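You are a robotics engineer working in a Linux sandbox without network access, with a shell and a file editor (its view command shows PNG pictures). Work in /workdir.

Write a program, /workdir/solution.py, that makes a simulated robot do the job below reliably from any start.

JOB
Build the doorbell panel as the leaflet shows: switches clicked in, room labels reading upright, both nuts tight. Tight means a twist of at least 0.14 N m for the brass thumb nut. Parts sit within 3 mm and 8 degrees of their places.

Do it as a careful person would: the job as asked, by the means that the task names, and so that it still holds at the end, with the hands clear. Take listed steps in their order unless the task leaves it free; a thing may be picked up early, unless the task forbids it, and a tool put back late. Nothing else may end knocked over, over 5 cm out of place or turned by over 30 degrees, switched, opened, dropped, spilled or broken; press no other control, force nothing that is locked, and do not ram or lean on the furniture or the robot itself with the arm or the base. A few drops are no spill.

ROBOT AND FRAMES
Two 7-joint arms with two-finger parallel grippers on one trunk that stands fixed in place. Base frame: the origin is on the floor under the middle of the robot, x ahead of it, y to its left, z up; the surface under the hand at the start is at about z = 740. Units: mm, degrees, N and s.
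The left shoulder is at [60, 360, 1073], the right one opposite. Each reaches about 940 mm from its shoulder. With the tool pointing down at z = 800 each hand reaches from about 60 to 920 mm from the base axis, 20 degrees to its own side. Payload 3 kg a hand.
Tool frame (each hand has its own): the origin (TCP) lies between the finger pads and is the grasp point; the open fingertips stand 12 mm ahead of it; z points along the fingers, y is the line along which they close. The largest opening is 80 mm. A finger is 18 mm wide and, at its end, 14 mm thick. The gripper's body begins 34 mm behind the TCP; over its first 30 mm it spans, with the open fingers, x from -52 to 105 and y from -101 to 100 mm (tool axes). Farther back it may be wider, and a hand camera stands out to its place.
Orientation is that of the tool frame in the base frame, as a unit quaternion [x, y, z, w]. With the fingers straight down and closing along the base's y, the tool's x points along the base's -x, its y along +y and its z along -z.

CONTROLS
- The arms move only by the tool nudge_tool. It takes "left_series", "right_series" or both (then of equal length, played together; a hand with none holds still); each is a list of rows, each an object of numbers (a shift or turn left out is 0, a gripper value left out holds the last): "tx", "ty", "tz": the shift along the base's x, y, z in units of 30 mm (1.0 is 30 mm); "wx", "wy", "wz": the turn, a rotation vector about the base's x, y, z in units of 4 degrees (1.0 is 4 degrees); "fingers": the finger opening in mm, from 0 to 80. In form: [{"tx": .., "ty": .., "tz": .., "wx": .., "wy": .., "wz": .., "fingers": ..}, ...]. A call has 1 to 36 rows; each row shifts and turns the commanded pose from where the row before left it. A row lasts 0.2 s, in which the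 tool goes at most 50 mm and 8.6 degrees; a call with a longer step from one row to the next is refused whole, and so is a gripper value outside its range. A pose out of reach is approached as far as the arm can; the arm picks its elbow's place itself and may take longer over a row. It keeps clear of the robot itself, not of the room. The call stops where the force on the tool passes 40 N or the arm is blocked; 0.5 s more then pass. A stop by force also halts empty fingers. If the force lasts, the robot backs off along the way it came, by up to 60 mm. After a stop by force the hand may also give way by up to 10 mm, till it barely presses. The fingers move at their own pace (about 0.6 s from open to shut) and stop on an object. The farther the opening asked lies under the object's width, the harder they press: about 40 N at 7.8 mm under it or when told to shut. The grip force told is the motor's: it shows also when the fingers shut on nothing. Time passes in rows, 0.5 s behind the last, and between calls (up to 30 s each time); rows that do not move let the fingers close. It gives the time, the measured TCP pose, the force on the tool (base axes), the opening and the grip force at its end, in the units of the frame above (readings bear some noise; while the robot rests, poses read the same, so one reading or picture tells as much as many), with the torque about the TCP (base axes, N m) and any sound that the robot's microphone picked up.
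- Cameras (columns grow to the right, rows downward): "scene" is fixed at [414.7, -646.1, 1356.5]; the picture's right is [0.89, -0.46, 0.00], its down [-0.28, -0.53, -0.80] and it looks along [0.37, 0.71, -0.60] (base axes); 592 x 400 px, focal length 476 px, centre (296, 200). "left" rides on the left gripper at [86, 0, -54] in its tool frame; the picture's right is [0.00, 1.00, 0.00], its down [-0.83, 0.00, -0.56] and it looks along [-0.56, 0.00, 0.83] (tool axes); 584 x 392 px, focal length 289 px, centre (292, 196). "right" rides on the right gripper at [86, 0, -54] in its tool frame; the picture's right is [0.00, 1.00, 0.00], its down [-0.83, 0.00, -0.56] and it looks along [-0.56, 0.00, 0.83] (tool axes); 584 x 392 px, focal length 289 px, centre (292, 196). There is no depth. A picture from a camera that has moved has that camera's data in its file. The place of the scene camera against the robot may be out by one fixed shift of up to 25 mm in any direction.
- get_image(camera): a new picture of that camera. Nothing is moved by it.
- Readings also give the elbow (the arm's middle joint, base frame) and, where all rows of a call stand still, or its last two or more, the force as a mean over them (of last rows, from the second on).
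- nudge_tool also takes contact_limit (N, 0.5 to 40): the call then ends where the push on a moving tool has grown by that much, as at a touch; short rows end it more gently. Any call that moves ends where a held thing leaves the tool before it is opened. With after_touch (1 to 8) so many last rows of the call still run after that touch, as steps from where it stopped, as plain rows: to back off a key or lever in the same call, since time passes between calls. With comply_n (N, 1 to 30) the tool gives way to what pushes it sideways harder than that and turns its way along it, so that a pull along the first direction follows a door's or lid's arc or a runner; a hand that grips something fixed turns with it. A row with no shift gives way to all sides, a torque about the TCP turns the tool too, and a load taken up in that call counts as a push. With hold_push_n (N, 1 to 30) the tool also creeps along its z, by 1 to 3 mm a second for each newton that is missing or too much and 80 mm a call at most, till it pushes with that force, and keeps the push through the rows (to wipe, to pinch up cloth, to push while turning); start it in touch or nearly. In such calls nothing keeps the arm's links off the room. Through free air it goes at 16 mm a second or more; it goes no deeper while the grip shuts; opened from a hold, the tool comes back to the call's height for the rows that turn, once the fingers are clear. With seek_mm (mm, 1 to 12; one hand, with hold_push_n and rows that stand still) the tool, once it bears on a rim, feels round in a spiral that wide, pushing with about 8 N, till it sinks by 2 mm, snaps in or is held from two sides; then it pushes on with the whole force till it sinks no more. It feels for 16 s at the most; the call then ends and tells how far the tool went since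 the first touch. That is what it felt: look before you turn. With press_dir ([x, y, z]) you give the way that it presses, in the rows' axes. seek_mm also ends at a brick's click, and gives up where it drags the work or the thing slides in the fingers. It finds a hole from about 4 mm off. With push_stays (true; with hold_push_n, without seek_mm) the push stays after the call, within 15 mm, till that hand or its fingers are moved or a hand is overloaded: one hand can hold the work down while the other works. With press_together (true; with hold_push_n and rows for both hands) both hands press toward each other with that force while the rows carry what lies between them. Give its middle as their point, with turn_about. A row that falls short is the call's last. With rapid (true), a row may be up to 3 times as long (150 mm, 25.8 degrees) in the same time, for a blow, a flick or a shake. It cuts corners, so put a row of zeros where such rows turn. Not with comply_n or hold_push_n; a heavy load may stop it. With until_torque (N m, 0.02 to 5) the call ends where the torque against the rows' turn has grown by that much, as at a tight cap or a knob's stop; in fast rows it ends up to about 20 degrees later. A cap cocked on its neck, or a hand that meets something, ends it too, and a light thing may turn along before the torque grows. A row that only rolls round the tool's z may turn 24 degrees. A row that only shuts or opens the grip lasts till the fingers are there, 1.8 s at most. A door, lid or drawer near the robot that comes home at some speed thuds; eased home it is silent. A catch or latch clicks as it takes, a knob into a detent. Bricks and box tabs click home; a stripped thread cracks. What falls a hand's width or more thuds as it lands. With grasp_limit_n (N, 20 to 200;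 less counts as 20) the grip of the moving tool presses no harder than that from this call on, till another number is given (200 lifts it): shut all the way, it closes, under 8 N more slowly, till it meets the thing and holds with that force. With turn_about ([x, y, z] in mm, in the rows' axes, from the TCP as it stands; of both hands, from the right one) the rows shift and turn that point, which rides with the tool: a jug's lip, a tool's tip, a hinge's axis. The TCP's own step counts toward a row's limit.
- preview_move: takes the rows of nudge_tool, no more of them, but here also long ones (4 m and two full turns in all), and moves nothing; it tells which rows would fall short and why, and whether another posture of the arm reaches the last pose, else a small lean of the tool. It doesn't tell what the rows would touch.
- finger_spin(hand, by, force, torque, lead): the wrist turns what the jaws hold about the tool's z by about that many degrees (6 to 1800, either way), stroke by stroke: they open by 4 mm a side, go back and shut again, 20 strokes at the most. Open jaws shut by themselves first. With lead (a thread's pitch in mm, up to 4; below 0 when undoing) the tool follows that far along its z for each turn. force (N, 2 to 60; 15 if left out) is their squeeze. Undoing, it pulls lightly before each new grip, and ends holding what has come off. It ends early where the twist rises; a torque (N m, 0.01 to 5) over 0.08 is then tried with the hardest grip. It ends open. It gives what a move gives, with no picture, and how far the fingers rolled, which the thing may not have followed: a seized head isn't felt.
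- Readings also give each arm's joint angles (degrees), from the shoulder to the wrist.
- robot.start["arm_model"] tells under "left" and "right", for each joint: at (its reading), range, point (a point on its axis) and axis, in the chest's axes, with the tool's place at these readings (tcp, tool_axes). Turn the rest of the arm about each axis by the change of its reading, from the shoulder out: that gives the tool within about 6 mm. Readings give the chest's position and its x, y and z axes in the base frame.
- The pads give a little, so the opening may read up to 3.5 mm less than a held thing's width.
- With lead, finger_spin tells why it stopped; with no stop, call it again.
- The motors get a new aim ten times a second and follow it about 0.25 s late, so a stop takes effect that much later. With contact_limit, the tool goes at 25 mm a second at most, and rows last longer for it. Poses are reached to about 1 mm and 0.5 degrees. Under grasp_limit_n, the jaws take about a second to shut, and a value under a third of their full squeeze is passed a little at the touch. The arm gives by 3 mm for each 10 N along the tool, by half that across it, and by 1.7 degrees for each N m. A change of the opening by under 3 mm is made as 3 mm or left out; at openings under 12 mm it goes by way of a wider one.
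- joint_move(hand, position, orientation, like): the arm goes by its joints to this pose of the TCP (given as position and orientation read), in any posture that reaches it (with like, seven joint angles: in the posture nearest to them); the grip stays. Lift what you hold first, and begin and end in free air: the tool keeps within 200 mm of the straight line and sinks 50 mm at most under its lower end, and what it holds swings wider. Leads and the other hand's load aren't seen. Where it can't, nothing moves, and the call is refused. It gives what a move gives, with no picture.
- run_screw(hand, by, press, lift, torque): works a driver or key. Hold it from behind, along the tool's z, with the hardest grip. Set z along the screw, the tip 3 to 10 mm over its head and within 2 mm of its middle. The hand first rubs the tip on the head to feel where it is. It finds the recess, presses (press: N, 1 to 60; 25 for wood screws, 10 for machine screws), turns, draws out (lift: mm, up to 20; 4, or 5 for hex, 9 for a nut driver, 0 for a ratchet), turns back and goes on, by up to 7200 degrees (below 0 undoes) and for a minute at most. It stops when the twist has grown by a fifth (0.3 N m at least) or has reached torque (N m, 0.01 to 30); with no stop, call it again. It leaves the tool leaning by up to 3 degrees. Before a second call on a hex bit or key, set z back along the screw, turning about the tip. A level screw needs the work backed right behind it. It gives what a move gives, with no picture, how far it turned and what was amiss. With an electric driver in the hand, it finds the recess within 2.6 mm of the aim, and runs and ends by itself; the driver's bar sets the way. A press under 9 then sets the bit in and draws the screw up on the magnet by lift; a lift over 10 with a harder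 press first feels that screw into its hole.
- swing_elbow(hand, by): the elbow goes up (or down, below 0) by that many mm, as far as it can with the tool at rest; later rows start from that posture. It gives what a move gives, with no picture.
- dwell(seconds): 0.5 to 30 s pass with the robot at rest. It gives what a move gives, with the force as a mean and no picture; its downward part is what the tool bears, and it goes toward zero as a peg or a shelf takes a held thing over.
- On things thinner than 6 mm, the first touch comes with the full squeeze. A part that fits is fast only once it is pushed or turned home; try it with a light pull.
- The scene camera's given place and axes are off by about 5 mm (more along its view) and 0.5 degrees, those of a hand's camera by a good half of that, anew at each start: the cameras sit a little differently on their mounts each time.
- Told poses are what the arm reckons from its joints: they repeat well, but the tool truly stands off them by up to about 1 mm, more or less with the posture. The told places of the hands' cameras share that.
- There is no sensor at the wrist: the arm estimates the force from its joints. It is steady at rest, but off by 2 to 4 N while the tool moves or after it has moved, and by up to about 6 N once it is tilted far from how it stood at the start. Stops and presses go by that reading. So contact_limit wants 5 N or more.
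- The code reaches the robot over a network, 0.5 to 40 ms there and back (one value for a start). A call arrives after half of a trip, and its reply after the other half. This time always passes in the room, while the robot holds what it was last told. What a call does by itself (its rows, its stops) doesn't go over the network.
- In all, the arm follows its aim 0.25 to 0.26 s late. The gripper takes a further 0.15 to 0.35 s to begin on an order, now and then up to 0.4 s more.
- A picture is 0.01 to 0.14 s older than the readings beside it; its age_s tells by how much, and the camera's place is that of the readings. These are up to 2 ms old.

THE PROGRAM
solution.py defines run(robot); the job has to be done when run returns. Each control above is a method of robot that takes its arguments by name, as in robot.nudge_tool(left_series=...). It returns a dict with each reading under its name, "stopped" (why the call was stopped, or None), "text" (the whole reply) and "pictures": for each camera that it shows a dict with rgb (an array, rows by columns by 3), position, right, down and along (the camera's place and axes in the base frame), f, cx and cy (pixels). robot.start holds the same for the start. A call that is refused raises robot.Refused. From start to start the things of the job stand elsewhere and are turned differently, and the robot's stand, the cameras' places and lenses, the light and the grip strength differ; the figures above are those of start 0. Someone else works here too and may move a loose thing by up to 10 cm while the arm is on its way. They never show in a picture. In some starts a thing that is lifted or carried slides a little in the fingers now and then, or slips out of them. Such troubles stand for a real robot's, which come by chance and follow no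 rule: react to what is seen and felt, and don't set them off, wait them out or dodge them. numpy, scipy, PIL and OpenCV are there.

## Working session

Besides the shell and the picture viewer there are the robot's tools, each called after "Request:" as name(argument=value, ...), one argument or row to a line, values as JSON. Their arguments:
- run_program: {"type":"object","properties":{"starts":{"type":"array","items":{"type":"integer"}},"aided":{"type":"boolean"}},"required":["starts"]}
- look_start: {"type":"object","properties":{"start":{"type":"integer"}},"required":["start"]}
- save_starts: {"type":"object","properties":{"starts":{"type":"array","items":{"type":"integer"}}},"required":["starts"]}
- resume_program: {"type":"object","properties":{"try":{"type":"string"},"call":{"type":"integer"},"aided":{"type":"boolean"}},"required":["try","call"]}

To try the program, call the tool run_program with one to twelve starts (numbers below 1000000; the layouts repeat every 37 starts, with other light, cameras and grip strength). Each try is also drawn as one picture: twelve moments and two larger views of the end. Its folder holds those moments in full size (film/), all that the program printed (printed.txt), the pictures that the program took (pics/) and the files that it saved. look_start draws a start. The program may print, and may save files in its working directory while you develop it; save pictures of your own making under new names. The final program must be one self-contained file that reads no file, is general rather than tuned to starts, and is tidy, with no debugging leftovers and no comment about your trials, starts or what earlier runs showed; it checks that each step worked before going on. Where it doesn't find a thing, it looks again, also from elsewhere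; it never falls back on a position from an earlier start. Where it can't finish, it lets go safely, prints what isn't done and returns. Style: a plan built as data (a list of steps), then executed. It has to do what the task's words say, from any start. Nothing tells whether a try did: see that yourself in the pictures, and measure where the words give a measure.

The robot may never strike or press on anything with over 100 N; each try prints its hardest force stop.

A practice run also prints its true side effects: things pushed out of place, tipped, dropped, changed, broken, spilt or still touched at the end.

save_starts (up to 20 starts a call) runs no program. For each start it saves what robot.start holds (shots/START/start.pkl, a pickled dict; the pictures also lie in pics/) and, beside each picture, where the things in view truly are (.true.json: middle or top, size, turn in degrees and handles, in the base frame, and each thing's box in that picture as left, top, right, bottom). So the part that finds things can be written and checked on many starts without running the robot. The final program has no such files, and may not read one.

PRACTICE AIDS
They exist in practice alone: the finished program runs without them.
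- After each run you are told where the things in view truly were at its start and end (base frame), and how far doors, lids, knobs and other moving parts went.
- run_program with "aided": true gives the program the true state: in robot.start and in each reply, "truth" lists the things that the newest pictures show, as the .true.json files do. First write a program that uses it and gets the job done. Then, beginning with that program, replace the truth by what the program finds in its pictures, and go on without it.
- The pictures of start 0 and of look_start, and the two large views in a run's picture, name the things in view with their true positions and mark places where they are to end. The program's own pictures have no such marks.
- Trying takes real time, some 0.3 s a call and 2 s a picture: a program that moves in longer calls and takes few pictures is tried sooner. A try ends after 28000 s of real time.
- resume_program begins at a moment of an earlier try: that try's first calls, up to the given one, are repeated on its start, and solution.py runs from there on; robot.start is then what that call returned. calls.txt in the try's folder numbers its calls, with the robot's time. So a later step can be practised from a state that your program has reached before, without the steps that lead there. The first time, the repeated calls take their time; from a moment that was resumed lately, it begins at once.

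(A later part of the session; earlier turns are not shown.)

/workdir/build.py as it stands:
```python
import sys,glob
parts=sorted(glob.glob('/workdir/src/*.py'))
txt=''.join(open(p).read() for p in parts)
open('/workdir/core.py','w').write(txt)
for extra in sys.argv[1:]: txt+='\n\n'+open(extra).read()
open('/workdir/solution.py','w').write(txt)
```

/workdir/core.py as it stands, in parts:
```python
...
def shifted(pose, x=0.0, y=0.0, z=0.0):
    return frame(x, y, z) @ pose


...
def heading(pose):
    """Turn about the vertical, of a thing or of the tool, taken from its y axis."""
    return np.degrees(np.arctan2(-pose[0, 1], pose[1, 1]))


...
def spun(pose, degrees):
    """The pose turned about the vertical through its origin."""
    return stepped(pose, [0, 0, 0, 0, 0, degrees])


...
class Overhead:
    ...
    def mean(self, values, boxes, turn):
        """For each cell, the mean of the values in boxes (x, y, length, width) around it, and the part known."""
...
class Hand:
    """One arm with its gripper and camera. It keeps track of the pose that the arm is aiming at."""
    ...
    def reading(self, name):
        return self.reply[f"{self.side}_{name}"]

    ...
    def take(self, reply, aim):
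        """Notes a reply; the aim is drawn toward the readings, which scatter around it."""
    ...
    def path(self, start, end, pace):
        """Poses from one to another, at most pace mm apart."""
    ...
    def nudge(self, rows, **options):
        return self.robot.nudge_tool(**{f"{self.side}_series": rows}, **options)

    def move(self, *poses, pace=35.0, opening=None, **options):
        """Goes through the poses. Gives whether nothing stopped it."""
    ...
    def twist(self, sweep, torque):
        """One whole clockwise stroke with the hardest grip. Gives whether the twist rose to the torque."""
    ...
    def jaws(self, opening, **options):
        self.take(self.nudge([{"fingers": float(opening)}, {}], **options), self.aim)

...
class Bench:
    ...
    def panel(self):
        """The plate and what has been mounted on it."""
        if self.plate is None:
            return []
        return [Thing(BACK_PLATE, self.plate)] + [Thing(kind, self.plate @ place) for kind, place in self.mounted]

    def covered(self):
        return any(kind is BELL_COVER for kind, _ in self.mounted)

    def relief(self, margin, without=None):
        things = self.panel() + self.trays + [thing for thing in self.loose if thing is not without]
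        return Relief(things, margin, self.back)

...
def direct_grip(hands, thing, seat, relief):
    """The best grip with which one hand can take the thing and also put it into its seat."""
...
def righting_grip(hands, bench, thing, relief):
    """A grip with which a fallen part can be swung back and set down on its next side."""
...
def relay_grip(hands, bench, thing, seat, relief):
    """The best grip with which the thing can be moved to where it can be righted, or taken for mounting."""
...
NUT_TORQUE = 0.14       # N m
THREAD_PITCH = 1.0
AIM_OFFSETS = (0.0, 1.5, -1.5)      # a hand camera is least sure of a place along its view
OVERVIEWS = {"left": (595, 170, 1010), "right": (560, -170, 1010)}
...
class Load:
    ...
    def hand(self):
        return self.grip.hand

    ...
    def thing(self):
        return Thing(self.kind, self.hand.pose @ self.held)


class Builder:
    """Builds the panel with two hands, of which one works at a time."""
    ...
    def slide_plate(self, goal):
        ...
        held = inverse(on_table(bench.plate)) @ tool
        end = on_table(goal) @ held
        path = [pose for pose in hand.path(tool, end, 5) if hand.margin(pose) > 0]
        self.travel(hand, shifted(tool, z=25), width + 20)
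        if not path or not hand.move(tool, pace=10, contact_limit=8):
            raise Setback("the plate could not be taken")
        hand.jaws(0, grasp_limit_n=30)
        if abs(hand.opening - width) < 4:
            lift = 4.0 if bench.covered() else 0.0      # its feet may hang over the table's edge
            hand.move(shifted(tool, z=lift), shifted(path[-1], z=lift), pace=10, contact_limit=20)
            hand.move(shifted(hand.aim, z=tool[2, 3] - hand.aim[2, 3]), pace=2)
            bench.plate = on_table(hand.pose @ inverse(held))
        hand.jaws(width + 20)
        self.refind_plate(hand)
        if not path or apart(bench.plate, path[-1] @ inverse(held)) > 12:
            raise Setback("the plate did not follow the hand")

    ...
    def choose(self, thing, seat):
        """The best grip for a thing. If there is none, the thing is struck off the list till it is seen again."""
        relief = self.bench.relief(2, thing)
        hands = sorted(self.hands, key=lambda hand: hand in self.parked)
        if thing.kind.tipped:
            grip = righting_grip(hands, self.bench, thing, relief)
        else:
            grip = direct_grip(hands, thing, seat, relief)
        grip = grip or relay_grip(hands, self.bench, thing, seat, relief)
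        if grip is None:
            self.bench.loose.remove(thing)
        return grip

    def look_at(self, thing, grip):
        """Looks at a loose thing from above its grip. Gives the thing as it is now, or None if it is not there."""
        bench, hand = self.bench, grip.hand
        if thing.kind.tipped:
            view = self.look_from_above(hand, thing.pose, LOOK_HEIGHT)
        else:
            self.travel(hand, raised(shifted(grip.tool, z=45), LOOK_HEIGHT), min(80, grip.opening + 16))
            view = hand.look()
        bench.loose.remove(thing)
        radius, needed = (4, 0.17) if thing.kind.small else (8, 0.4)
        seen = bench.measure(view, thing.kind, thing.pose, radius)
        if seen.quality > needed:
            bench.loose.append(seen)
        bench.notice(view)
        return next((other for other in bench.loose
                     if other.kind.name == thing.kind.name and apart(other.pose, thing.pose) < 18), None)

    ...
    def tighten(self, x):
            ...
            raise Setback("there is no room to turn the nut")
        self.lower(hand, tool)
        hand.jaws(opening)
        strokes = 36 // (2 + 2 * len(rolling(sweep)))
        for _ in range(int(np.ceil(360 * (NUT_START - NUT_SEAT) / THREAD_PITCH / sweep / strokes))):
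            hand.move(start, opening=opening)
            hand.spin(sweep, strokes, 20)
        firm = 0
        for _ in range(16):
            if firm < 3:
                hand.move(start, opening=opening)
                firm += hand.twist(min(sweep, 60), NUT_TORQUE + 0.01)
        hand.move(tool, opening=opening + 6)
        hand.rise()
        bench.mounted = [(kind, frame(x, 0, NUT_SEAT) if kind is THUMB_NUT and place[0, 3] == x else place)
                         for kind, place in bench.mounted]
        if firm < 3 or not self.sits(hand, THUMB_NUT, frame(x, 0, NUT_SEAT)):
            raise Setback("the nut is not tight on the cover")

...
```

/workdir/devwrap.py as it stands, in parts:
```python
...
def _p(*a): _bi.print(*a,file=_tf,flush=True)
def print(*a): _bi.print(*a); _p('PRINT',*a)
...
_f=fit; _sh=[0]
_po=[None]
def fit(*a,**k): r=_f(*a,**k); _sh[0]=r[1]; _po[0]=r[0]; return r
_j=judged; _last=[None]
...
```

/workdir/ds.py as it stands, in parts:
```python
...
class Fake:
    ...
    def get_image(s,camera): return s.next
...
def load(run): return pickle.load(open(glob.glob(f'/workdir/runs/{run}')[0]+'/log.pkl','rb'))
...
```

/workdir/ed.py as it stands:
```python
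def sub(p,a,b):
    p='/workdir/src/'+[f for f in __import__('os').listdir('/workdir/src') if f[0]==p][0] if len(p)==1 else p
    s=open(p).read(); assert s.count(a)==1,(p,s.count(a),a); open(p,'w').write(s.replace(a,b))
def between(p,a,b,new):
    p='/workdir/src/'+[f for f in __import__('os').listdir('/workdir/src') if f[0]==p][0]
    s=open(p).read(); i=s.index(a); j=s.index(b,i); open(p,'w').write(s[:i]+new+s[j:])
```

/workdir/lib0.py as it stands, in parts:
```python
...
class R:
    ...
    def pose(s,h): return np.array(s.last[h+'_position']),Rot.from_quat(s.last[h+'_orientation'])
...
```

```bash
cd /workdir; python3 ov.py '022_*'; python3 - <<'EOF'
import pickle,glob,numpy as np
for d in sorted(glob.glob('/workdir/runs/026_*')):
    log=pickle.load(open(d+'/log.pkl','rb')); out=[]
    for i,(n,k,o) in enumerate(log):
        if 'until_torque' in k:
            h='left' if 'left_series' in k else 'right'; T=lambda j: log[j][2][h+'_wrist_torque'][2]
            out.append((T(i)-T(i-1),T(i+1)-T(i+2),int(o['stopped'].split()[3])))
    if out: print(d[-8:],np.round(out,2).T.tolist())
EOF
```

```text
runs/022_start13 grip [32.9, 32.7] 
    left z51.0->45.0 over 16 twists [0.07, 0.03, 0.04, 0.14, 0.03, 0.0, 0.09, 0.12, 0.13, 0.03, 0.11, 0.1, 0.1, 0.15]
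    left z51.0->45.0 over 16 twists [0.0, 0.05, 0.09, 0.04, 0.1, 0.09, 0.02, 0.13, 0.15, 0.15]
runs/022_start15 grip [40.8, 40.5] 
    left z51.0->45.0 over 19 twists [0.19, 0.27]
runs/022_start17 grip [42.6, 42.5] 
    left z51.0->45.0 over 19 twists [0.1, 0.16, 0.17]
    left z51.0->45.0 over 18 twists [0.16, 0.2]
runs/022_start2 grip [43.6, 43.5] 
    left z51.0->45.0 over 21 twists [0.32, 0.1, 0.22]
    left z51.0->45.0 over 21 twists [0.22, 0.05, 0.37]
runs/022_start24 grip [42.5, 42.7] 
    right z51.0->45.0 over 16 twists [0.25, 0.21]
    left z51.0->45.0 over 17 twists [0.18, 0.1, 0.13, 0.23]
runs/022_start26 grip [38.6, 38.7] 
    right z52.0->46.0 over 18 twists [0.14, 0.29]
    left z51.0->45.0 over 19 twists [0.18, 0.27]
runs/022_start27 grip [46.6, 46.9] 
    right z52.0->46.0 over 18 twists [0.23, 0.41]
    left z51.0->45.0 over 17 twists [0.26, 0.25]
runs/022_start3 grip [36.6, 36.9] 
    right z52.0->46.0 over 15 twists [0.31, 0.23]
    left z51.0->45.0 over 17 twists [0.09, 0.15, 0.09, 0.03, 0.13, 0.19]
runs/022_start31 grip [37.9, 37.6] 
    left z51.0->45.0 over 16 twists [0.13, 0.01, 0.04, 0.05, 0.17, 0.15]
    right z51.0->45.0 over 19 twists [-0.01, 0.03, 0.02, 0.0, 0.13, 0.08, 0.14, 0.17, 0.17]
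runs/022_start36 grip [32.9, 32.6] 
    left z51.0->45.0 over 14 twists [0.07, 0.11, 0.14, 0.15]
    left z51.0->45.0 over 16 twists [0.03, 0.08, 0.1, 0.04, 0.11, 0.14, 0.12, 0.09, 0.11, 0.11, 0.17]
runs/022_start5 grip [33.8, 33.7] 
    left z45.0->45.0 over 2 twists [0.03, 0.11, 0.07, 0.14, 0.14]
runs/022_start9 grip [27.0, 26.9] 
    left z45.0->45.0 over 4 twists [0.09, 0.09, 0.1, 0.08, 0.07, 0.11, 0.1, 0.09, 0.09, 0.11, 0.11, 0.18, 0.1, 0.12, 0.15]
    left z51.0->45.0 over 11 twists [0.13, 0.17, 0.1, 0.06, 0.11, 0.19]
6_start1 [[-0.32, -0.25, -0.15, -0.12, -0.09, -0.15], [0.06, 0.13, 0.05, -0.11, 0.11, 0.1], [2.0, 3.0, 3.0, 2.0, 2.0, 3.0]]
_start15 [[-0.15, -0.06, -0.2, -0.04, -0.34, -0.21], [0.21, 0.27, 0.26, 0.22, 0.13, 0.1], [2.0, 2.0, 2.0, 3.0, 2.0, 2.0]]
6_start2 [[-0.19, -0.36, -0.21, -0.03, -0.14, -0.19], [0.09, 0.17, 0.28, 0.29, 0.32, 0.16], [2.0, 2.0, 2.0, 2.0, 2.0, 2.0]]
_start20 [[-0.22, -0.16, -0.14, 0.0, -0.09, 0.0], [0.3, 0.31, 0.35, 0.32, 0.19, 0.34], [2.0, 2.0, 2.0, 3.0, 2.0, 2.0]]
_start26 [[-0.14, 0.11, -0.35, 0.17, -0.26, -0.28], [0.14, 0.29, 0.3, -0.03, 0.11, 0.06], [2.0, 2.0, 2.0, 2.0, 2.0, 2.0]]
_start27 [[0.01, -0.42, 0.16, -0.09, -0.2, -0.34], [0.19, 0.0, 0.25, 0.16, 0.27, 0.15], [3.0, 2.0, 2.0, 2.0, 2.0, 2.0]]
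_start29 [[-0.02, 0.0, -0.23, 0.06, -0.19, -0.17], [0.02, 0.06, 0.03, 0.0, 0.05, -0.05], [2.0, 3.0, 5.0, 2.0, 3.0, 3.0]]
6_start3 [[0.12, -0.03, -0.34, -0.01, -0.22, -0.21], [0.01, 0.03, -0.04, -0.08, 0.04, 0.08], [2.0, 3.0, 2.0, 3.0, 3.0, 2.0]]
6_start5 [[-0.03, -0.07, -0.19, -0.17, -0.07, -0.14], [-0.01, -0.03, 0.01, -0.07, -0.03, -0.03], [2.0, 3.0, 4.0, 2.0, 3.0, 3.0]]
6_start8 [[-0.16, -0.31, -0.24, -0.04, -0.11, -0.2], [0.13, 0.29, 0.14, 0.04, 0.17, 0.22], [2.0, 2.0, 2.0, 2.0, 3.0, 2.0]]
6_start9 [[-0.06, -0.09, 0.01, -0.18, -0.09, -0.03], [-0.05, -0.11, -0.02, 0.15, 0.18, 0.16], [2.0, 3.0, 3.0, 6.0, 7.0, 2.0]]
```

```bash
cd /workdir; grep -n -A22 "^> tighten" runs/026_start20/trace.txt | grep -E "#|tighten|lower" | head -5 | cut -c1-150; sed -n '/#234 /,/#253 /p' runs/026_start20/trace.txt | cut -c1-170
cat > exp10.py <<'EOF'
def _exp(robot):
    h=Hand(robot,'left'); at=h.pose[:2,3]
    def tq(n=3):
        v=[]
        for _ in range(n): h.take(h.nudge([{}]),h.aim); v.append(h.reading('wrist_torque')[2])
        return v
    def yaw():
        t=robot.get_image(camera='left').get('truth') or []
        return [(x['yaw'],x['foot_top_z'][0]) for x in t if 'nut' in x['name'] and np.hypot(*(x['centre'][:2]-at))<8]+[x['yaw'] for x in t if 'plate' in x['name']]
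    def step(tag,d,look=True):
        h.take(h.nudge([{'wz':d/8}]*2+[{}]),spun(h.aim,d)); v=[h.reading('wrist_torque')[2]]+tq()
        _p('R',tag,round(heading(h.pose),1),v,round(np.mean(v),3),yaw() if look else '')
    _p('R start',heading(h.pose),yaw())
    for k in range(5): step('open+',3,False)
    for k in range(5): step('open-',-3,False)
    h.jaws(0,grasp_limit_n=200)
    for k in range(9): step('loosen',5)
    for k in range(28): step('tighten',-2)
    h.jaws(31); _p('R opened',tq(5),yaw())
_run=_exp
EOF
python3 build.py devwrap.py exp10.py
```

```text
405:> tighten 100.30
408-   #216 t327.4 nudge l [749.8, 25.9, 821.3] F[-0.4, -0.7, 0.7] w43.4 g0.1  
409-   #217 look
413-> lower left (749.74 26.30 802.00 -11.90 0.00)
414-   #218 t329.3 nudge l [749.5, 26.7, 802.2] F[-0.1, 0.1, 2.1] w43.4 g0.0 {'contact_limit': 8} 
   #234 t408.2 nudge l [749.5, 26.8, 801.6] F[1.0, -1.6, 0.6] w31.4 g0.0  
   #235 t417.9 nudge l [750.3, 26.4, 802.9] F[-0.2, -2.2, -0.8] w31.8 g0.1 {'grasp_limit_n': 20} 
   #236 t418.8 nudge l [750.0, 26.3, 802.6] F[-0.9, -2.0, -1.0] w31.8 g0.0  
   #237 t420.1 nudge l [749.9, 26.4, 801.4] F[0.1, -1.5, -0.5] w20.6 g46.4 {'grasp_limit_n': 200} 
   #238 t421.1 nudge l [749.9, 26.4, 801.5] F[0.5, -0.4, 0.5] T-0.31 w20.6 g45.9 {'until_torque': 0.15000000000000002} stopped in row 2 (left hand): the torque grew by th
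   #239 t423.9 nudge l [749.7, 25.6, 801.9] F[1.4, -4.0, 0.7] w21.0 g46.7  
   #240 t425.0 nudge l [749.7, 25.8, 803.0] F[0.3, -2.6, 0.3] w32.0 g0.0  
     twist 1
   #241 t427.3 nudge l [749.8, 26.0, 803.0] F[0.4, -2.2, 0.0] w32.0 g0.0  
   #242 t428.6 nudge l [749.6, 26.2, 803.3] F[-0.7, -2.9, 1.2] w20.8 g45.7 {'grasp_limit_n': 200} 
   #243 t429.5 nudge l [749.7, 26.2, 803.5] F[-0.4, -0.6, 1.8] T-0.25 w20.8 g45.8 {'until_torque': 0.15000000000000002} stopped in row 2 (left hand): the torque grew by t
   #244 t432.2 nudge l [749.6, 25.4, 803.3] F[2.5, -2.9, 2.0] w20.6 g45.7  
   #245 t433.6 nudge l [749.3, 26.3, 802.4] F[0.9, -1.7, 1.3] w31.6 g0.1  
     twist 1
   #246 t435.9 nudge l [749.9, 26.4, 801.8] F[0.8, -0.4, 0.6] w31.6 g0.0  
   #247 t437.2 nudge l [749.9, 26.4, 801.8] F[0.1, -0.7, 1.2] w20.8 g46.0 {'grasp_limit_n': 200} 
   #248 t438.0 nudge l [749.9, 26.4, 801.8] F[2.1, -1.3, 0.9] T-0.14 w20.8 g45.9 {'until_torque': 0.15000000000000002} stopped in row 2 (left hand): the torque grew by th
   #249 t440.7 nudge l [749.2, 25.4, 801.6] F[1.6, -4.3, 0.7] w20.8 g46.1  
   #250 t441.9 nudge l [750.0, 26.7, 801.8] F[0.7, -2.7, 1.7] w31.8 g0.0  
     twist 1
   #251 t443.0 nudge l [750.0, 26.5, 801.9] F[0.3, -1.3, 1.2] w36.8 g0.1  
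   #252 t444.1 nudge l [749.2, 26.3, 849.9] F[1.2, -1.2, 0.5] w36.8 g0.0  
   #253 look
```

```bash
cd /workdir; sed -i 's/range(28)/range(26)/' exp10.py; python3 build.py devwrap.py exp10.py; grep -n "free_sweep" runs/026_start20/trace.txt | head -2; sed -n 248,253p runs/026_start20/calls.txt | cut -c1-150
```

```text
411:> free_sweep left (749.74 26.30 802.00 -11.90 0.00) 31.20
412:< free_sweep  [70, -70]
248 438.0 s nudge_tool
249 440.7 s nudge_tool
250 441.9 s nudge_tool
251 443.0 s nudge_tool
252 444.1 s nudge_tool
253 444.1 s get_image
```

Request:
resume_program(
  try="026_start20",
  call=250,
  aided=true,
)

```text
start 20: the program ran to its end; ended at 598 s after 224 calls; force stops 0; side effects: none; picture: runs/027_start20/film.png
truly, at the start (base frame, mm): bell back plate middle [774.0, 17.0, 768.0], turned -103.0 degrees; bell button middle [681.0, 359.0, 749.0], turned -50.0 degrees; red room label middle [733.0, -152.0, 756.0], turned -89.0 degrees; bell button middle [745.0, 220.0, 753.0], turned 90.0 degrees; yellow room label middle [663.0, -152.0, 756.0], turned -89.0 degrees; bell button middle [745.0, 162.0, 753.0], turned 90.0 degrees; blue room label middle [803.0, -151.0, 756.0], turned -89.0 degrees; bell cover middle [734.0, -238.0, 756.0], turned -89.0 degrees; bell switch middle [745.0, 387.0, 750.0], turned 79.0 degrees; bell switch middle [670.0, 220.0, 754.0], turned -90.0 degrees; bell switch middle [670.0, 162.0, 754.0], turned -90.0 degrees; brass thumb nut middle [820.0, 260.0, 752.0], turned 90.0 degrees; brass thumb nut middle [820.0, 180.0, 752.0], turned 90.0 degrees; teal cover tray middle [733.0, -202.0, 746.0], turned -89.0 degrees; teal switch tray middle [745.0, 220.0, 746.0], turned -90.0 degrees
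truly, at the end (base frame, mm): bell back plate middle [653.0, 53.0, 768.0], turned -106.0 degrees; bell button middle [585.0, 73.0, 785.0], turned -65.0 degrees; red room label middle [723.0, 33.0, 773.0], turned -106.0 degrees; bell button middle [641.0, 57.0, 785.0], turned 74.0 degrees; yellow room label middle [667.0, 49.0, 773.0], turned -106.0 degrees; bell button middle [697.0, 41.0, 785.0], turned 75.0 degrees; blue room label middle [611.0, 65.0, 773.0], turned -106.0 degrees; bell cover middle [653.0, 54.0, 773.0], turned -106.0 degrees; brass thumb nut middle [820.0, 261.0, 752.0], turned 90.0 degrees; brass thumb nut middle [749.0, 26.0, 793.0], turned 53.0 degrees; teal switch tray middle [745.0, 221.0, 746.0], turned -90.0 degrees; teal cover tray middle [733.0, -202.0, 746.0], turned -89.0 degrees; doorbell leaflet middle [1064.0, -20.0, 873.0], turned -100.0 degrees
```

```bash
cd /workdir; grep "^R " runs/027_start20/trace.txt
```

```text
R start -1.604177025611275 [(52.0, 785.0), -106.0]
R open+ 1.3 [-0.13, -0.13, -0.13, -0.13] -0.13 
R open+ 4.2 [-0.11, -0.1, -0.11, -0.11] -0.108 
R open+ 7.5 [-0.12, -0.12, -0.12, -0.11] -0.118 
R open+ 10.1 [-0.09, -0.09, -0.09, -0.1] -0.092 
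R open+ 13.3 [-0.06, -0.07, -0.07, -0.06] -0.065 
R open- 10.4 [-0.1, -0.1, -0.1, -0.11] -0.103 
R open- 7.3 [-0.1, -0.11, -0.1, -0.11] -0.105 
R open- 4.2 [-0.09, -0.09, -0.09, -0.09] -0.09 
R open- 1.6 [-0.1, -0.09, -0.09, -0.1] -0.095 
R open- -1.7 [-0.15, -0.15, -0.15, -0.15] -0.15 
R loosen 3.6 [-0.24, -0.12, -0.12, -0.12] -0.15 [(52.0, 785.0), -106.0]
R loosen 8.4 [-0.41, -0.31, -0.37, -0.36] -0.362 [(52.0, 785.0), -106.0]
R loosen 13.1 [-0.5, -0.34, -0.25, -0.24] -0.332 [(54.0, 785.0), -106.0]
R loosen 18.1 [-0.49, -0.33, -0.29, -0.3] -0.353 [(59.0, 785.0), -106.0]
R loosen 23.1 [-0.36, -0.29, -0.34, -0.37] -0.34 [(64.0, 785.0), -106.0]
R loosen 28.1 [-0.3, -0.28, -0.27, -0.26] -0.278 [(70.0, 785.0), -106.0]
R loosen 33.1 [-0.17, -0.18, -0.19, -0.18] -0.18 [(75.0, 785.0), -106.0]
R loosen 38.1 [-0.1, -0.04, -0.09, -0.09] -0.08 [(80.0, 785.0), -106.0]
R loosen 43.4 [-0.1, -0.12, -0.14, -0.15] -0.128 [(86.0, 785.0), -106.0]
R tighten 41.2 [-0.19, -0.14, -0.18, -0.15] -0.165 [(84.0, 785.0), -106.0]
R tighten 39.2 [-0.12, -0.09, -0.15, -0.09] -0.112 [(83.0, 785.0), -106.0]
R tighten 37.6 [-0.05, -0.05, -0.05, -0.05] -0.05 [(81.0, 785.0), -106.0]
R tighten 35.5 [-0.1, -0.09, -0.07, -0.12] -0.095 [(79.0, 785.0), -106.0]
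R tighten 33.1 [-0.07, -0.12, -0.11, -0.09] -0.098 [(77.0, 785.0), -106.0]
R tighten 31.4 [-0.03, -0.09, -0.16, -0.18] -0.115 [(76.0, 785.0), -106.0]
R tighten 29.3 [-0.01, 0.01, -0.07, -0.17] -0.06 [(74.0, 785.0), -106.0]
R tighten 27.5 [-0.04, 0.04, -0.05, -0.06] -0.028 [(72.0, 785.0), -106.0]
R tighten 25.4 [-0.02, 0.02, -0.15, -0.03] -0.045 [(71.0, 785.0), -106.0]
R tighten 23.4 [0.05, -0.13, -0.01, -0.13] -0.055 [(69.0, 785.0), -106.0]
R tighten 21.6 [0.05, -0.15, -0.01, -0.11] -0.055 [(67.0, 785.0), -106.0]
R tighten 19.3 [0.01, -0.08, -0.06, -0.14] -0.068 [(65.0, 785.0), -106.0]
R tighten 17.5 [0.07, 0.07, -0.06, 0.0] 0.02 [(64.0, 785.0), -106.0]
R tighten 15.4 [0.11, -0.05, -0.05, -0.1] -0.023 [(62.0, 785.0), -106.0]
R tighten 13.4 [0.11, 0.04, -0.03, -0.02] 0.025 [(61.0, 785.0), -106.0]
R tighten 11.4 [0.18, 0.01, -0.03, 0.06] 0.055 [(59.0, 785.0), -106.0]
R tighten 9.4 [0.14, 0.02, 0.01, -0.05] 0.03 [(58.0, 785.0), -106.0]
R tighten 7.5 [0.23, 0.14, 0.1, 0.01] 0.12 [(56.0, 785.0), -106.0]
R tighten 5.6 [0.15, 0.06, -0.01, -0.02] 0.045 [(55.0, 785.0), -106.0]
R tighten 3.7 [0.09, 0.0, 0.03, 0.02] 0.035 [(55.0, 785.0), -106.0]
R tighten 1.5 [0.15, 0.09, 0.0, -0.06] 0.045 [(54.0, 785.0), -106.0]
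R tighten -0.6 [0.19, 0.01, 0.0, -0.07] 0.032 [(54.0, 785.0), -106.0]
R tighten -2.3 [0.13, -0.05, -0.02, -0.05] 0.002 [(53.0, 785.0), -106.0]
R tighten -4.5 [0.07, -0.06, -0.13, -0.16] -0.07 [(53.0, 785.0), -106.0]
R tighten -6.7 [0.01, 0.01, -0.03, -0.05] -0.015 [(53.0, 785.0), -106.0]
R tighten -8.5 [0.05, -0.02, -0.03, -0.14] -0.035 [(53.0, 785.0), -106.0]
R opened [-0.16, -0.16, -0.16, -0.17, -0.17] [(53.0, 785.0), -106.0]
```

```bash
cd /workdir; cat > /tmp/e1.py <<'EOF'
from ed import *
sub('e','''    def relief(self, margin, without=None):
        things = self.panel() + self.trays + [thing for thing in self.loose if thing is not without]
''','''    def relief(self, margin, without=None, doubt=0.0):
        """The heights of all that is known. The trays, seen from afar only, may stand off by the doubt."""
        trays = [replace(tray, pose=shifted(tray.pose, *shift))
                 for tray in self.trays for shift in set(product((-doubt, doubt), repeat=2))]
        things = self.panel() + trays + [thing for thing in self.loose if thing is not without]
''')
between('g','        relief = self.bench.relief(2, thing)\n        hands = sorted','    def look_at','''        hands = sorted(self.hands, key=lambda hand: hand in self.parked)
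        for doubt in (3.0, 0.0):
            relief = self.bench.relief(2, thing, doubt)
            if thing.kind.tipped:
                grip = righting_grip(hands, self.bench, thing, relief)
            else:
                grip = direct_grip(hands, thing, seat, relief)
            grip = grip or relay_grip(hands, self.bench, thing, seat, relief)
            if grip:
                return grip
        self.bench.loose.remove(thing)
        return None

''')
sub('g','''            lift = 4.0 if bench.covered() else 0.0      # its feet may hang over the table's edge
            hand.move(shifted(tool, z=lift), shifted(path[-1], z=lift), pace=10, contact_limit=20)
''','''            lift = 5.0 if bench.covered() else 0.0      # its feet may hang over the table's edge
            hand.move(shifted(tool, z=lift), pace=2)
            hand.move(shifted(path[-1], z=lift), pace=10, contact_limit=20)
''')
sub('g','''        for _ in range(16):
            if firm < 3:
                hand.move(start, opening=opening)
                firm += hand.twist(min(sweep, 60), NUT_TORQUE + 0.01)
''','''        for _ in range(20):
            hand.move(start, opening=opening)
            firm = firm + 1 if hand.twist(min(sweep, 60), NUT_TORQUE + 0.01) else 0
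            if firm == FIRM_STROKES:
                break
''')
sub('g','if firm < 3 or','if firm < FIRM_STROKES or')
sub('g','''THREAD_PITCH = 1.0
''','''FIRM_STROKES = 3        # a nut is tight once so many strokes in a row have met that twist
THREAD_PITCH = 1.0
''')
sub('/workdir/devwrap.py','''def fit(*a,**k): r=_f(*a,**k); _sh[0]=r[1]; _po[0]=r[0]; return r''','''_all=[]
def fit(*a,**k): r=_f(*a,**k); _sh[0]=r[1]; _po[0]=r[0]; _all.append(r); del _all[:-9]; return r
_il=Builder.inspect_load
def _il2(s,v):
    r=_il(s,v); p=v.tool@s.load.held; _po[0],_sh[0]=min(_all,key=lambda x:np.abs(x[0]-p).max()); return r
Builder.inspect_load=_il2''')
EOF
PYTHONPATH=/workdir python3 /tmp/e1.py && python3 build.py devwrap.py; for r in 26 5; do awk '/> mount cover/{c++} c>=1' runs/026_start$r/trace.txt | cut -c1-230 | head -$([ $r = 26 ] && echo 34 || echo 60); echo; done
```

```text
> mount cover 0.00 21.00 function
> hand_for (644.42 -116.59 780.60 -0.00 0.00)
< hand_for  left
     choose cover(704.37 -358.55 745.45 -7.37 0.00) right(704.37 -358.55 768.45 -7.37 0.00) o78 c0.2
   #178 t273.9 nudge l [479.0, 400.5, 980.1] F[-1.5, -1.2, 0.4] w29.8 g0.1  
   #179 t276.5 nudge r [704.6, -358.3, 817.9] F[1.5, 0.6, 0.4] w80.0 g0.0  
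   #180 look
     notice nut[819,109,744]q0.78 cov[704,-360,745]q0.72 nut[819,29,744]q0.69
     choose cover(703.99 -359.68 744.69 -7.36 0.00) right(703.99 -359.68 767.69 -7.36 0.00) o78 c0.2
> grasp cover(703.99 -359.68 744.69 -7.36 0.00) right(703.99 -359.68 767.69 -7.36 0.00) o78 c0.2
   #181 t279.3 nudge r [704.6, -359.5, 791.9] F[2.1, 0.1, -0.8] w80.0 g0.0  
   #182 look
> lower right (704.42 -359.68 767.69 -7.36 0.00)
   #183 t281.2 nudge r [704.5, -359.6, 767.9] F[0.8, -1.4, 0.4] w80.0 g0.1 {'contact_limit': 8} 
   #184 t283.1 nudge r [704.5, -359.5, 767.9] F[0.0, -1.1, 0.1] w55.9 g38.3 {'grasp_limit_n': 200} 
< grasp  True
     grasp q0.91 sh0.95 (704.42 -359.68 744.43 -7.36 0.00) held(0.01 0.00 23.47 -0.00 0.16)
> align (0.00 0.00 21.00 -0.00 0.00)
   #185 t285.0 nudge r [704.2, -359.5, 825.9] F[1.4, 0.8, -1.4] w40.1 g0.1  stopped in row 6 (right hand): the held thing left the tool
   #186 t286.2 nudge r [704.0, -359.1, 873.8] F[1.8, 0.7, 0.1] w0.0 g26.0  
   #187 t287.6 nudge r [704.2, -359.6, 859.7] F[0.6, 0.5, -0.2] w79.6 g0.0  
   #188 look
     notice nut[819,109,744]q0.78 nut[819,29,744]q0.69
< align RAISED Setback('the cover slipped out of the fingers')
< mount RAISED Setback('the cover slipped out of the fingers')
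PRINT put the cover on: the cover slipped out of the fingers
> recover
> refind_plate right
   #189 t292.6 nudge r [644.4, -116.9, 859.5] F[1.3, 0.1, -0.2] w79.6 g0.1  
   #190 look
     plate (645.08 -115.76 740.06 0.38 0.00) q0.46 sh0.69
> mount cover 0.00 21.00 function
> hand_for (645.08 -115.76 781.06 -0.00 0.00)
< hand_for  right

> mount cover 0.00 21.00 function
> hand_for (668.01 -29.70 781.37 -0.00 0.00)
< hand_for  left
     choose cover(703.19 -324.09 744.38 -10.52 0.00) right(703.19 -324.09 767.38 -10.52 0.00) o78 c0.4
   #174 t278.2 nudge l [479.1, 399.8, 978.8] F[-1.7, -0.2, 0.5] w30.1 g0.1  
   #175 t280.7 nudge r [703.5, -324.3, 818.0] F[0.7, -0.2, 1.2] w80.0 g0.1  
   #176 look
     notice cov[704,-325,744]q0.94 nut[820,210,744]q0.72 nut[821,129,744]q0.69
     choose cover(703.75 -324.68 743.63 -10.50 0.00) right(703.75 -324.68 766.63 -10.50 0.00) o78 c0.3
> grasp cover(703.75 -324.68 743.63 -10.50 0.00) right(703.75 -324.68 766.63 -10.50 0.00) o78 c0.3
   #177 t283.8 nudge r [703.2, -324.6, 790.1] F[3.2, 1.3, 0.9] w80.0 g0.2  
   #178 look
> lower right (703.34 -324.86 766.63 -10.50 0.00)
   #179 t285.5 nudge r [703.4, -324.7, 767.3] F[1.2, 0.2, 1.2] w80.0 g0.1 {'contact_limit': 8} 
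   #180 t287.4 nudge r [703.3, -324.7, 767.4] F[1.2, -0.4, 1.4] w55.9 g32.6 {'grasp_limit_n': 200} 
< grasp  True
     grasp q0.95 sh0.99 (703.34 -324.86 743.44 -10.46 0.00) held(0.03 0.00 23.96 0.00 0.26)
> align (0.00 0.00 21.00 -0.00 0.00)
   #181 t289.3 nudge r [703.8, -325.2, 827.5] F[1.4, -0.3, -1.2] w55.9 g32.9  
   #182 t294.8 nudge r [684.3, 26.9, 827.4] F[1.0, -0.8, -1.1] w55.9 g33.3  
   #183 t295.7 nudge r [684.8, 27.0, 825.5] F[0.7, 0.4, -1.3] w55.9 g33.3  
   #184 look
   #185 t297.7 nudge r [650.1, -87.3, 827.8] F[1.4, 0.3, -0.6] w55.9 g33.5  
   #186 t298.6 nudge r [650.5, -87.2, 825.0] F[1.7, 0.8, -0.5] w55.9 g33.1  
   #187 look
     inspect_load q0.95 sh0.07 (650.32 -87.24 794.27 163.36 0.24) held(0.15 -0.06 23.46 0.21 0.25)
     plate (669.30 -28.93 740.42 163.30 0.00) q0.55 sh0.61
   #188 t300.4 nudge r [668.6, -29.4, 826.9] F[-0.4, -0.4, 0.7] w55.9 g33.5  
   #189 t301.3 nudge r [668.7, -29.1, 822.7] F[-0.3, -0.3, 0.2] w55.9 g32.8  
< align  (669.22 -29.01 784.88 163.51 0.25)
   #190 t304.6 nudge r [668.6, -29.1, 790.0] F[-0.2, -0.1, 0.4] w55.9 g33.2 {'contact_limit': 6} stopped in row 14 (right hand): the force on the tool changed by as much as was asked
   #191 t306.1 nudge r [668.8, -28.9, 789.9] F[-0.3, 0.6, 4.2] w55.9 g32.4 {'hold_push_n': 7, 'comply_n': 2} 
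   #192 t311.8 nudge r [668.3, -28.3, 789.5] F[0.1, -0.3, 4.2] w55.9 g33.4 {'hold_push_n': 7} 
   #193 t312.9 nudge r [668.1, -29.0, 835.7] F[-0.3, -0.7, -0.5] w55.9 g33.3  
> align (1.50 0.00 21.00 -0.00 0.00)
   #194 t314.5 nudge r [685.0, 28.9, 837.5] F[0.2, -0.2, -2.0] w55.9 g33.0  
   #195 t315.6 nudge r [685.3, 28.8, 825.1] F[-0.3, -0.9, 0.2] w55.9 g32.8  
   #196 look
   #197 t317.7 nudge r [650.5, -86.0, 827.4] F[0.6, 0.4, -1.0] w55.9 g33.1  
   #198 t318.6 nudge r [651.1, -85.7, 825.3] F[-0.6, -0.3, 0.1] w55.9 g32.8  
   #199 look
     inspect_load q0.55 sh0.23 (651.15 -85.65 793.93 163.76 0.23) held(0.16 -0.04 28.46 0.02 0.25)
     plate (668.29 -28.90 740.37 163.42 0.00) q0.52 sh0.73
   #200 t319.9 nudge r [651.3, -86.3, 832.4] F[0.8, -0.1, 0.2] w55.9 g32.6  
   #201 t321.8 nudge r [684.0, 29.3, 832.6] F[0.1, -1.0, 0.9] w55.9 g33.0  
   #202 t322.7 nudge r [683.9, 29.1, 830.1] F[0.9, -1.2, 0.5] w55.9 g33.3  
   #203 look
   #204 t324.9 nudge r [649.6, -85.5, 832.1] F[1.2, -0.4, -1.5] w55.9 g33.3  
   #205 t325.8 nudge r [649.5, -85.2, 830.0] F[0.3, -0.1, -1.5] w55.9 g33.0  
   #206 look
     inspect_load q0.52 sh0.28 (649.89 -84.44 798.61 162.48 0.45) held(0.15 -0.05 28.50 0.02 0.25)
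     plate (668.22 -28.93 740.37 163.46 0.00) q0.54 sh0.73
   #207 t327.5 nudge r [667.0, -28.8, 832.5] F[-0.4, -0.2, -1.6] w55.9 g33.1  
   #208 t328.4 nudge r [667.1, -28.1, 828.3] F[0.6, 0.4, -1.4] w55.9 g32.6  
< align  (666.73 -28.58 789.87 163.48 0.25)
   #209 t331.2 nudge r [667.3, -29.0, 801.7] F[3.0, -1.9, 0.0] w55.9 g32.7 {'contact_limit': 6} stopped in row 11 (right hand): the force on the tool changed by as much as was asked
   #210 t332.7 nudge r [667.2, -27.9, 795.8] F[-0.2, -0.1, 0.6] w55.9 g33.6 {'hold_push_n': 7, 'comply_n': 2} 
   #211 t338.4 nudge r [666.4, -27.3, 788.9] F[-0.1, -2.5, 5.4] w55.9 g33.5 {'hold_push_n': 7} 
   #212 t340.5 nudge r [666.4, -27.4, 788.9] F[0.6, -1.6, 1.7] w67.9 g0.0  
   #213 t341.6 nudge r [666.4, -28.1, 836.0] F[-0.3, 0.3, 1.0] w67.9 g0.1  
```

```bash
cd /workdir; python3 build.py devwrap.py exp9.py
```

```text
(no output)
```

Request:
run_program(
  starts=[1,8,15,6,20,29],
  aided=true,
)

```text
start 1: the program ran to its end; ended at 842 s after 258 calls; force stops 0; side effects: none; picture: runs/028_start1/film.png
truly, at the start (base frame, mm): bell back plate middle [759.0, -28.0, 768.0], turned -90.0 degrees; bell button middle [773.0, 357.0, 749.0], turned 142.0 degrees; red room label middle [722.0, -198.0, 756.0], turned -82.0 degrees; bell button middle [745.0, 170.0, 753.0], turned 90.0 degrees; yellow room label middle [652.0, -208.0, 756.0], turned -82.0 degrees; bell button middle [745.0, 112.0, 753.0], turned 90.0 degrees; blue room label middle [791.0, -188.0, 756.0], turned -82.0 degrees; bell cover middle [734.0, -284.0, 756.0], turned -82.0 degrees; bell switch middle [731.0, 247.0, 754.0], turned -109.0 degrees; bell switch middle [670.0, 170.0, 754.0], turned -90.0 degrees;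 bell switch middle [670.0, 112.0, 754.0], turned -90.0 degrees; brass thumb nut middle [820.0, 210.0, 752.0], turned 90.0 degrees; brass thumb nut middle [820.0, 130.0, 752.0], turned 90.0 degrees; teal cover tray middle [729.0, -248.0, 746.0], turned -82.0 degrees; teal switch tray middle [745.0, 170.0, 746.0], turned -90.0 degrees
truly, at the end (base frame, mm): bell back plate middle [759.0, -28.0, 768.0], turned -90.0 degrees; bell button middle [773.0, 357.0, 749.0], turned 142.0 degrees; red room label middle [730.0, -395.0, 752.0], turned 0.0 degrees; bell button middle [745.0, 170.0, 753.0], turned 90.0 degrees; yellow room label middle [652.0, -208.0, 756.0], turned -82.0 degrees; bell button middle [700.0, 364.0, 749.0], turned -159.0 degrees; blue room label middle [791.0, -188.0, 756.0], turned -82.0 degrees; bell cover middle [734.0, -284.0, 756.0], turned -82.0 degrees; bell switch middle [707.0, 148.0, 754.0], turned 88.0 degrees; bell switch middle [670.0, 170.0, 754.0], turned -90.0 degrees; bell switch middle [600.0, -120.0, 750.0], turned -91.0 degrees; brass thumb nut middle [820.0, 210.0, 752.0], turned 90.0 degrees; brass thumb nut middle [619.0, 311.0, 748.0], turned 60.0 degrees; teal cover tray middle [729.0, -248.0, 746.0], turned -82.0 degrees; teal switch tray middle [745.0, 170.0, 746.0], turned -90.0 degrees

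start 8: the program ran to its end; ended at 563 s after 169 calls; force stops 0; side effects: none; picture: runs/028_start8/film.png
truly, at the start (base frame, mm): bell back plate middle [758.0, -79.0, 768.0], turned -92.0 degrees; bell button middle [733.0, 236.0, 749.0], turned 31.0 degrees; red room label middle [749.0, -243.0, 756.0], turned -77.0 degrees; bell button middle [731.0, 106.0, 753.0], turned 90.0 degrees; yellow room label middle [681.0, -259.0, 756.0], turned -77.0 degrees; bell button middle [731.0, 48.0, 753.0], turned 90.0 degrees; blue room label middle [818.0, -227.0, 756.0], turned -77.0 degrees; bell cover middle [769.0, -327.0, 756.0], turned -77.0 degrees; bell switch middle [759.0, 283.0, 750.0], turned -19.0 degrees; bell switch middle [656.0, 106.0, 754.0], turned -90.0 degrees; bell switch middle [656.0, 48.0, 754.0], turned -90.0 degrees; brass thumb nut middle [806.0, 146.0, 752.0], turned 90.0 degrees; brass thumb nut middle [806.0, 66.0, 752.0], turned 90.0 degrees; teal switch tray middle [731.0, 106.0, 746.0], turned -90.0 degrees; teal cover tray middle [761.0, -292.0, 746.0], turned -77.0 degrees
truly, at the end (base frame, mm): bell back plate middle [758.0, -79.0, 768.0], turned -92.0 degrees; bell button middle [733.0, 236.0, 749.0], turned 31.0 degrees; red room label middle [749.0, -243.0, 756.0], turned -77.0 degrees; yellow room label middle [641.0, 280.0, 752.0], turned -46.0 degrees; bell button middle [607.0, -418.0, 749.0], turned -23.0 degrees; blue room label middle [818.0, -227.0, 756.0], turned -77.0 degrees; bell cover middle [769.0, -327.0, 756.0], turned -77.0 degrees; bell switch middle [759.0, 283.0, 750.0], turned -19.0 degrees; bell switch middle [608.0, -173.0, 749.0], turned 80.0 degrees; brass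 thumb nut middle [601.0, -350.0, 751.0], turned -93.0 degrees; teal cover tray middle [761.0, -292.0, 746.0], turned -77.0 degrees

start 15: the program ran to its end; ended at 1063 s after 309 calls; force stops 0; side effects: none; picture: runs/028_start15/film.png
truly, at the start (base frame, mm): bell back plate middle [726.0, -92.0, 768.0], turned 86.0 degrees; bell button middle [791.0, 273.0, 749.0], turned -149.0 degrees; red room label middle [730.0, -236.0, 756.0], turned -96.0 degrees; bell button middle [745.0, 120.0, 753.0], turned 90.0 degrees; yellow room label middle [660.0, -229.0, 756.0], turned -96.0 degrees; bell button middle [745.0, 62.0, 753.0], turned 90.0 degrees; blue room label middle [800.0, -244.0, 756.0], turned -96.0 degrees; bell cover middle [721.0, -322.0, 756.0], turned -96.0 degrees; bell switch middle [763.0, 189.0, 754.0], turned -121.0 degrees; bell switch middle [670.0, 120.0, 754.0], turned -90.0 degrees; bell switch middle [670.0, 62.0, 754.0], turned -90.0 degrees; brass thumb nut middle [820.0, 160.0, 752.0], turned 90.0 degrees; brass thumb nut middle [820.0, 80.0, 752.0], turned 90.0 degrees; teal switch tray middle [745.0, 120.0, 746.0], turned -90.0 degrees; teal cover tray middle [725.0, -286.0, 746.0], turned -96.0 degrees
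truly, at the end (base frame, mm): bell back plate middle [726.0, -92.0, 768.0], turned 86.0 degrees; bell button middle [791.0, 273.0, 749.0], turned -149.0 degrees; red room label middle [730.0, -236.0, 756.0], turned -96.0 degrees; bell button middle [710.0, 169.0, 753.0], turned -67.0 degrees; yellow room label middle [660.0, -229.0, 756.0], turned -96.0 degrees; bell button middle [667.0, 267.0, 749.0], turned 112.0 degrees; blue room label middle [797.0, 90.0, 756.0], turned -89.0 degrees; bell cover middle [721.0, -322.0, 756.0], turned -96.0 degrees; bell switch middle [765.0, 188.0, 754.0], turned -124.0 degrees; bell switch middle [660.0, 156.0, 754.0], turned -18.0 degrees; bell switch middle [619.0, -419.0, 750.0], turned -45.0 degrees; brass thumb nut middle [820.0, 160.0, 752.0], turned 90.0 degrees; brass thumb nut middle [660.0, 100.0, 755.0], turned -177.0 degrees; teal cover tray middle [725.0, -286.0, 746.0], turned -96.0 degrees

start 6: the program ran to its end; ended at 829 s after 254 calls; force stops 0; side effects: none; picture: runs/028_start6/film.png
truly, at the start (base frame, mm): bell back plate middle [804.0, -40.0, 768.0], turned -86.0 degrees; bell button middle [778.0, 251.0, 753.0], turned -115.0 degrees; red room label middle [722.0, -209.0, 756.0], turned -76.0 degrees; bell button middle [745.0, 170.0, 753.0], turned 90.0 degrees; yellow room label middle [654.0, -226.0, 756.0], turned -76.0 degrees; bell button middle [745.0, 112.0, 753.0], turned 90.0 degrees; blue room label middle [790.0, -191.0, 756.0], turned -76.0 degrees; bell cover middle [743.0, -292.0, 756.0], turned -76.0 degrees; bell switch middle [746.0, 348.0, 750.0], turned 176.0 degrees; bell switch middle [670.0, 170.0, 754.0], turned -90.0 degrees; bell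 switch middle [670.0, 112.0, 754.0], turned -90.0 degrees; brass thumb nut middle [820.0, 210.0, 752.0], turned 90.0 degrees; brass thumb nut middle [820.0, 130.0, 752.0], turned 90.0 degrees; teal cover tray middle [734.0, -257.0, 746.0], turned -76.0 degrees; teal switch tray middle [745.0, 170.0, 746.0], turned -90.0 degrees
truly, at the end (base frame, mm): bell back plate middle [804.0, -40.0, 768.0], turned -86.0 degrees; bell button middle [778.0, 251.0, 753.0], turned -115.0 degrees; red room label middle [680.0, 180.0, 756.0], turned -90.0 degrees; bell button middle [745.0, 170.0, 753.0], turned 90.0 degrees; yellow room label middle [654.0, -226.0, 756.0], turned -76.0 degrees; bell button middle [649.0, 319.0, 749.0], turned -157.0 degrees; blue room label middle [790.0, -191.0, 756.0], turned -76.0 degrees; bell cover middle [743.0, -292.0, 756.0], turned -76.0 degrees; bell switch middle [746.0, 348.0, 750.0], turned 176.0 degrees; bell switch middle [686.0, 245.0, 754.0], turned -119.0 degrees; bell switch middle [599.0, 311.0, 750.0], turned 90.0 degrees; brass thumb nut middle [800.0, 379.0, 748.0], turned -133.0 degrees; brass thumb nut middle [691.0, 386.0, 748.0], turned 165.0 degrees; teal cover tray middle [734.0, -257.0, 746.0], turned -76.0 degrees; teal switch tray middle [745.0, 170.0, 746.0], turned -90.0 degrees

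start 20: the program ran to its end; ended at 1024 s after 297 calls; force stops 0; side effects: none; picture: runs/028_start20/film.png
truly, at the start (base frame, mm): bell back plate middle [774.0, 17.0, 768.0], turned -103.0 degrees; bell button middle [681.0, 359.0, 749.0], turned -50.0 degrees; red room label middle [733.0, -152.0, 756.0], turned -89.0 degrees; bell button middle [745.0, 220.0, 753.0], turned 90.0 degrees; yellow room label middle [663.0, -152.0, 756.0], turned -89.0 degrees; bell button middle [745.0, 162.0, 753.0], turned 90.0 degrees; blue room label middle [803.0, -151.0, 756.0], turned -89.0 degrees; bell cover middle [734.0, -238.0, 756.0], turned -89.0 degrees; bell switch middle [745.0, 387.0, 750.0], turned 79.0 degrees; bell switch middle [670.0, 220.0, 754.0], turned -90.0 degrees; bell switch middle [670.0, 162.0, 754.0], turned -90.0 degrees; brass thumb nut middle [820.0, 260.0, 752.0], turned 90.0 degrees; brass thumb nut middle [820.0, 180.0, 752.0], turned 90.0 degrees; teal cover tray middle [733.0, -202.0, 746.0], turned -89.0 degrees; teal switch tray middle [745.0, 220.0, 746.0], turned -90.0 degrees
truly, at the end (base frame, mm): bell back plate middle [774.0, 17.0, 768.0], turned -103.0 degrees; bell button middle [681.0, 359.0, 749.0], turned -50.0 degrees; red room label middle [733.0, -152.0, 756.0], turned -89.0 degrees; bell button middle [808.0, 179.0, 753.0], turned 20.0 degrees; yellow room label middle [663.0, -152.0, 756.0], turned -89.0 degrees; bell button middle [671.0, 249.0, 753.0], turned -24.0 degrees; blue room label middle [638.0, -349.0, 752.0], turned 90.0 degrees; bell cover middle [734.0, -238.0, 756.0], turned -89.0 degrees; bell switch middle [745.0, 387.0, 750.0], turned 79.0 degrees; bell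 switch middle [672.0, 201.0, 754.0], turned 135.0 degrees; bell switch middle [623.0, 379.0, 750.0], turned 135.0 degrees; brass thumb nut middle [701.0, 171.0, 752.0], turned -67.0 degrees; brass thumb nut middle [671.0, 420.0, 748.0], turned -180.0 degrees; teal switch tray middle [745.0, 220.0, 746.0], turned -90.0 degrees; teal cover tray middle [733.0, -202.0, 746.0], turned -89.0 degrees

start 29: the program ran to its end; ended at 852 s after 266 calls; force stops 0; side effects: none; picture: runs/028_start29/film.png
truly, at the start (base frame, mm): bell back plate middle [759.0, -29.0, 768.0], turned -95.0 degrees; bell button middle [671.0, 342.0, 749.0], turned 80.0 degrees; red room label middle [722.0, -165.0, 756.0], turned -88.0 degrees; bell button middle [745.0, 170.0, 753.0], turned 90.0 degrees; yellow room label middle [652.0, -167.0, 756.0], turned -88.0 degrees; bell button middle [745.0, 112.0, 753.0], turned 90.0 degrees; blue room label middle [792.0, -163.0, 756.0], turned -88.0 degrees; bell cover middle [724.0, -251.0, 756.0], turned -88.0 degrees; bell switch middle [651.0, 286.0, 750.0], turned 168.0 degrees; bell switch middle [670.0, 170.0, 754.0], turned -90.0 degrees; bell switch middle [670.0, 112.0, 754.0], turned -90.0 degrees; brass thumb nut middle [820.0, 210.0, 752.0], turned 90.0 degrees; brass thumb nut middle [820.0, 130.0, 752.0], turned 90.0 degrees; teal switch tray middle [745.0, 170.0, 746.0], turned -90.0 degrees; teal cover tray middle [723.0, -215.0, 746.0], turned -88.0 degrees
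truly, at the end (base frame, mm): bell back plate middle [759.0, -29.0, 768.0], turned -95.0 degrees; bell button middle [671.0, 342.0, 749.0], turned 80.0 degrees; red room label middle [623.0, -423.0, 752.0], turned -135.0 degrees; bell button middle [761.0, 222.0, 753.0], turned 114.0 degrees; yellow room label middle [652.0, -167.0, 756.0], turned -88.0 degrees; bell button middle [599.0, -359.0, 749.0], turned -156.0 degrees; blue room label middle [792.0, -163.0, 756.0], turned -88.0 degrees; bell cover middle [724.0, -251.0, 756.0], turned -88.0 degrees; bell switch middle [651.0, 286.0, 750.0], turned 168.0 degrees; bell switch middle [726.0, 171.0, 755.0], turned 139.0 degrees; bell switch middle [680.0, -379.0, 750.0], turned -135.0 degrees; brass thumb nut middle [688.0, 147.0, 752.0], turned -34.0 degrees; brass thumb nut middle [621.0, 352.0, 748.0], turned -95.0 degrees; teal cover tray middle [723.0, -215.0, 746.0], turned -88.0 degrees; teal switch tray middle [745.0, 170.0, 746.0], turned -90.0 degrees
```

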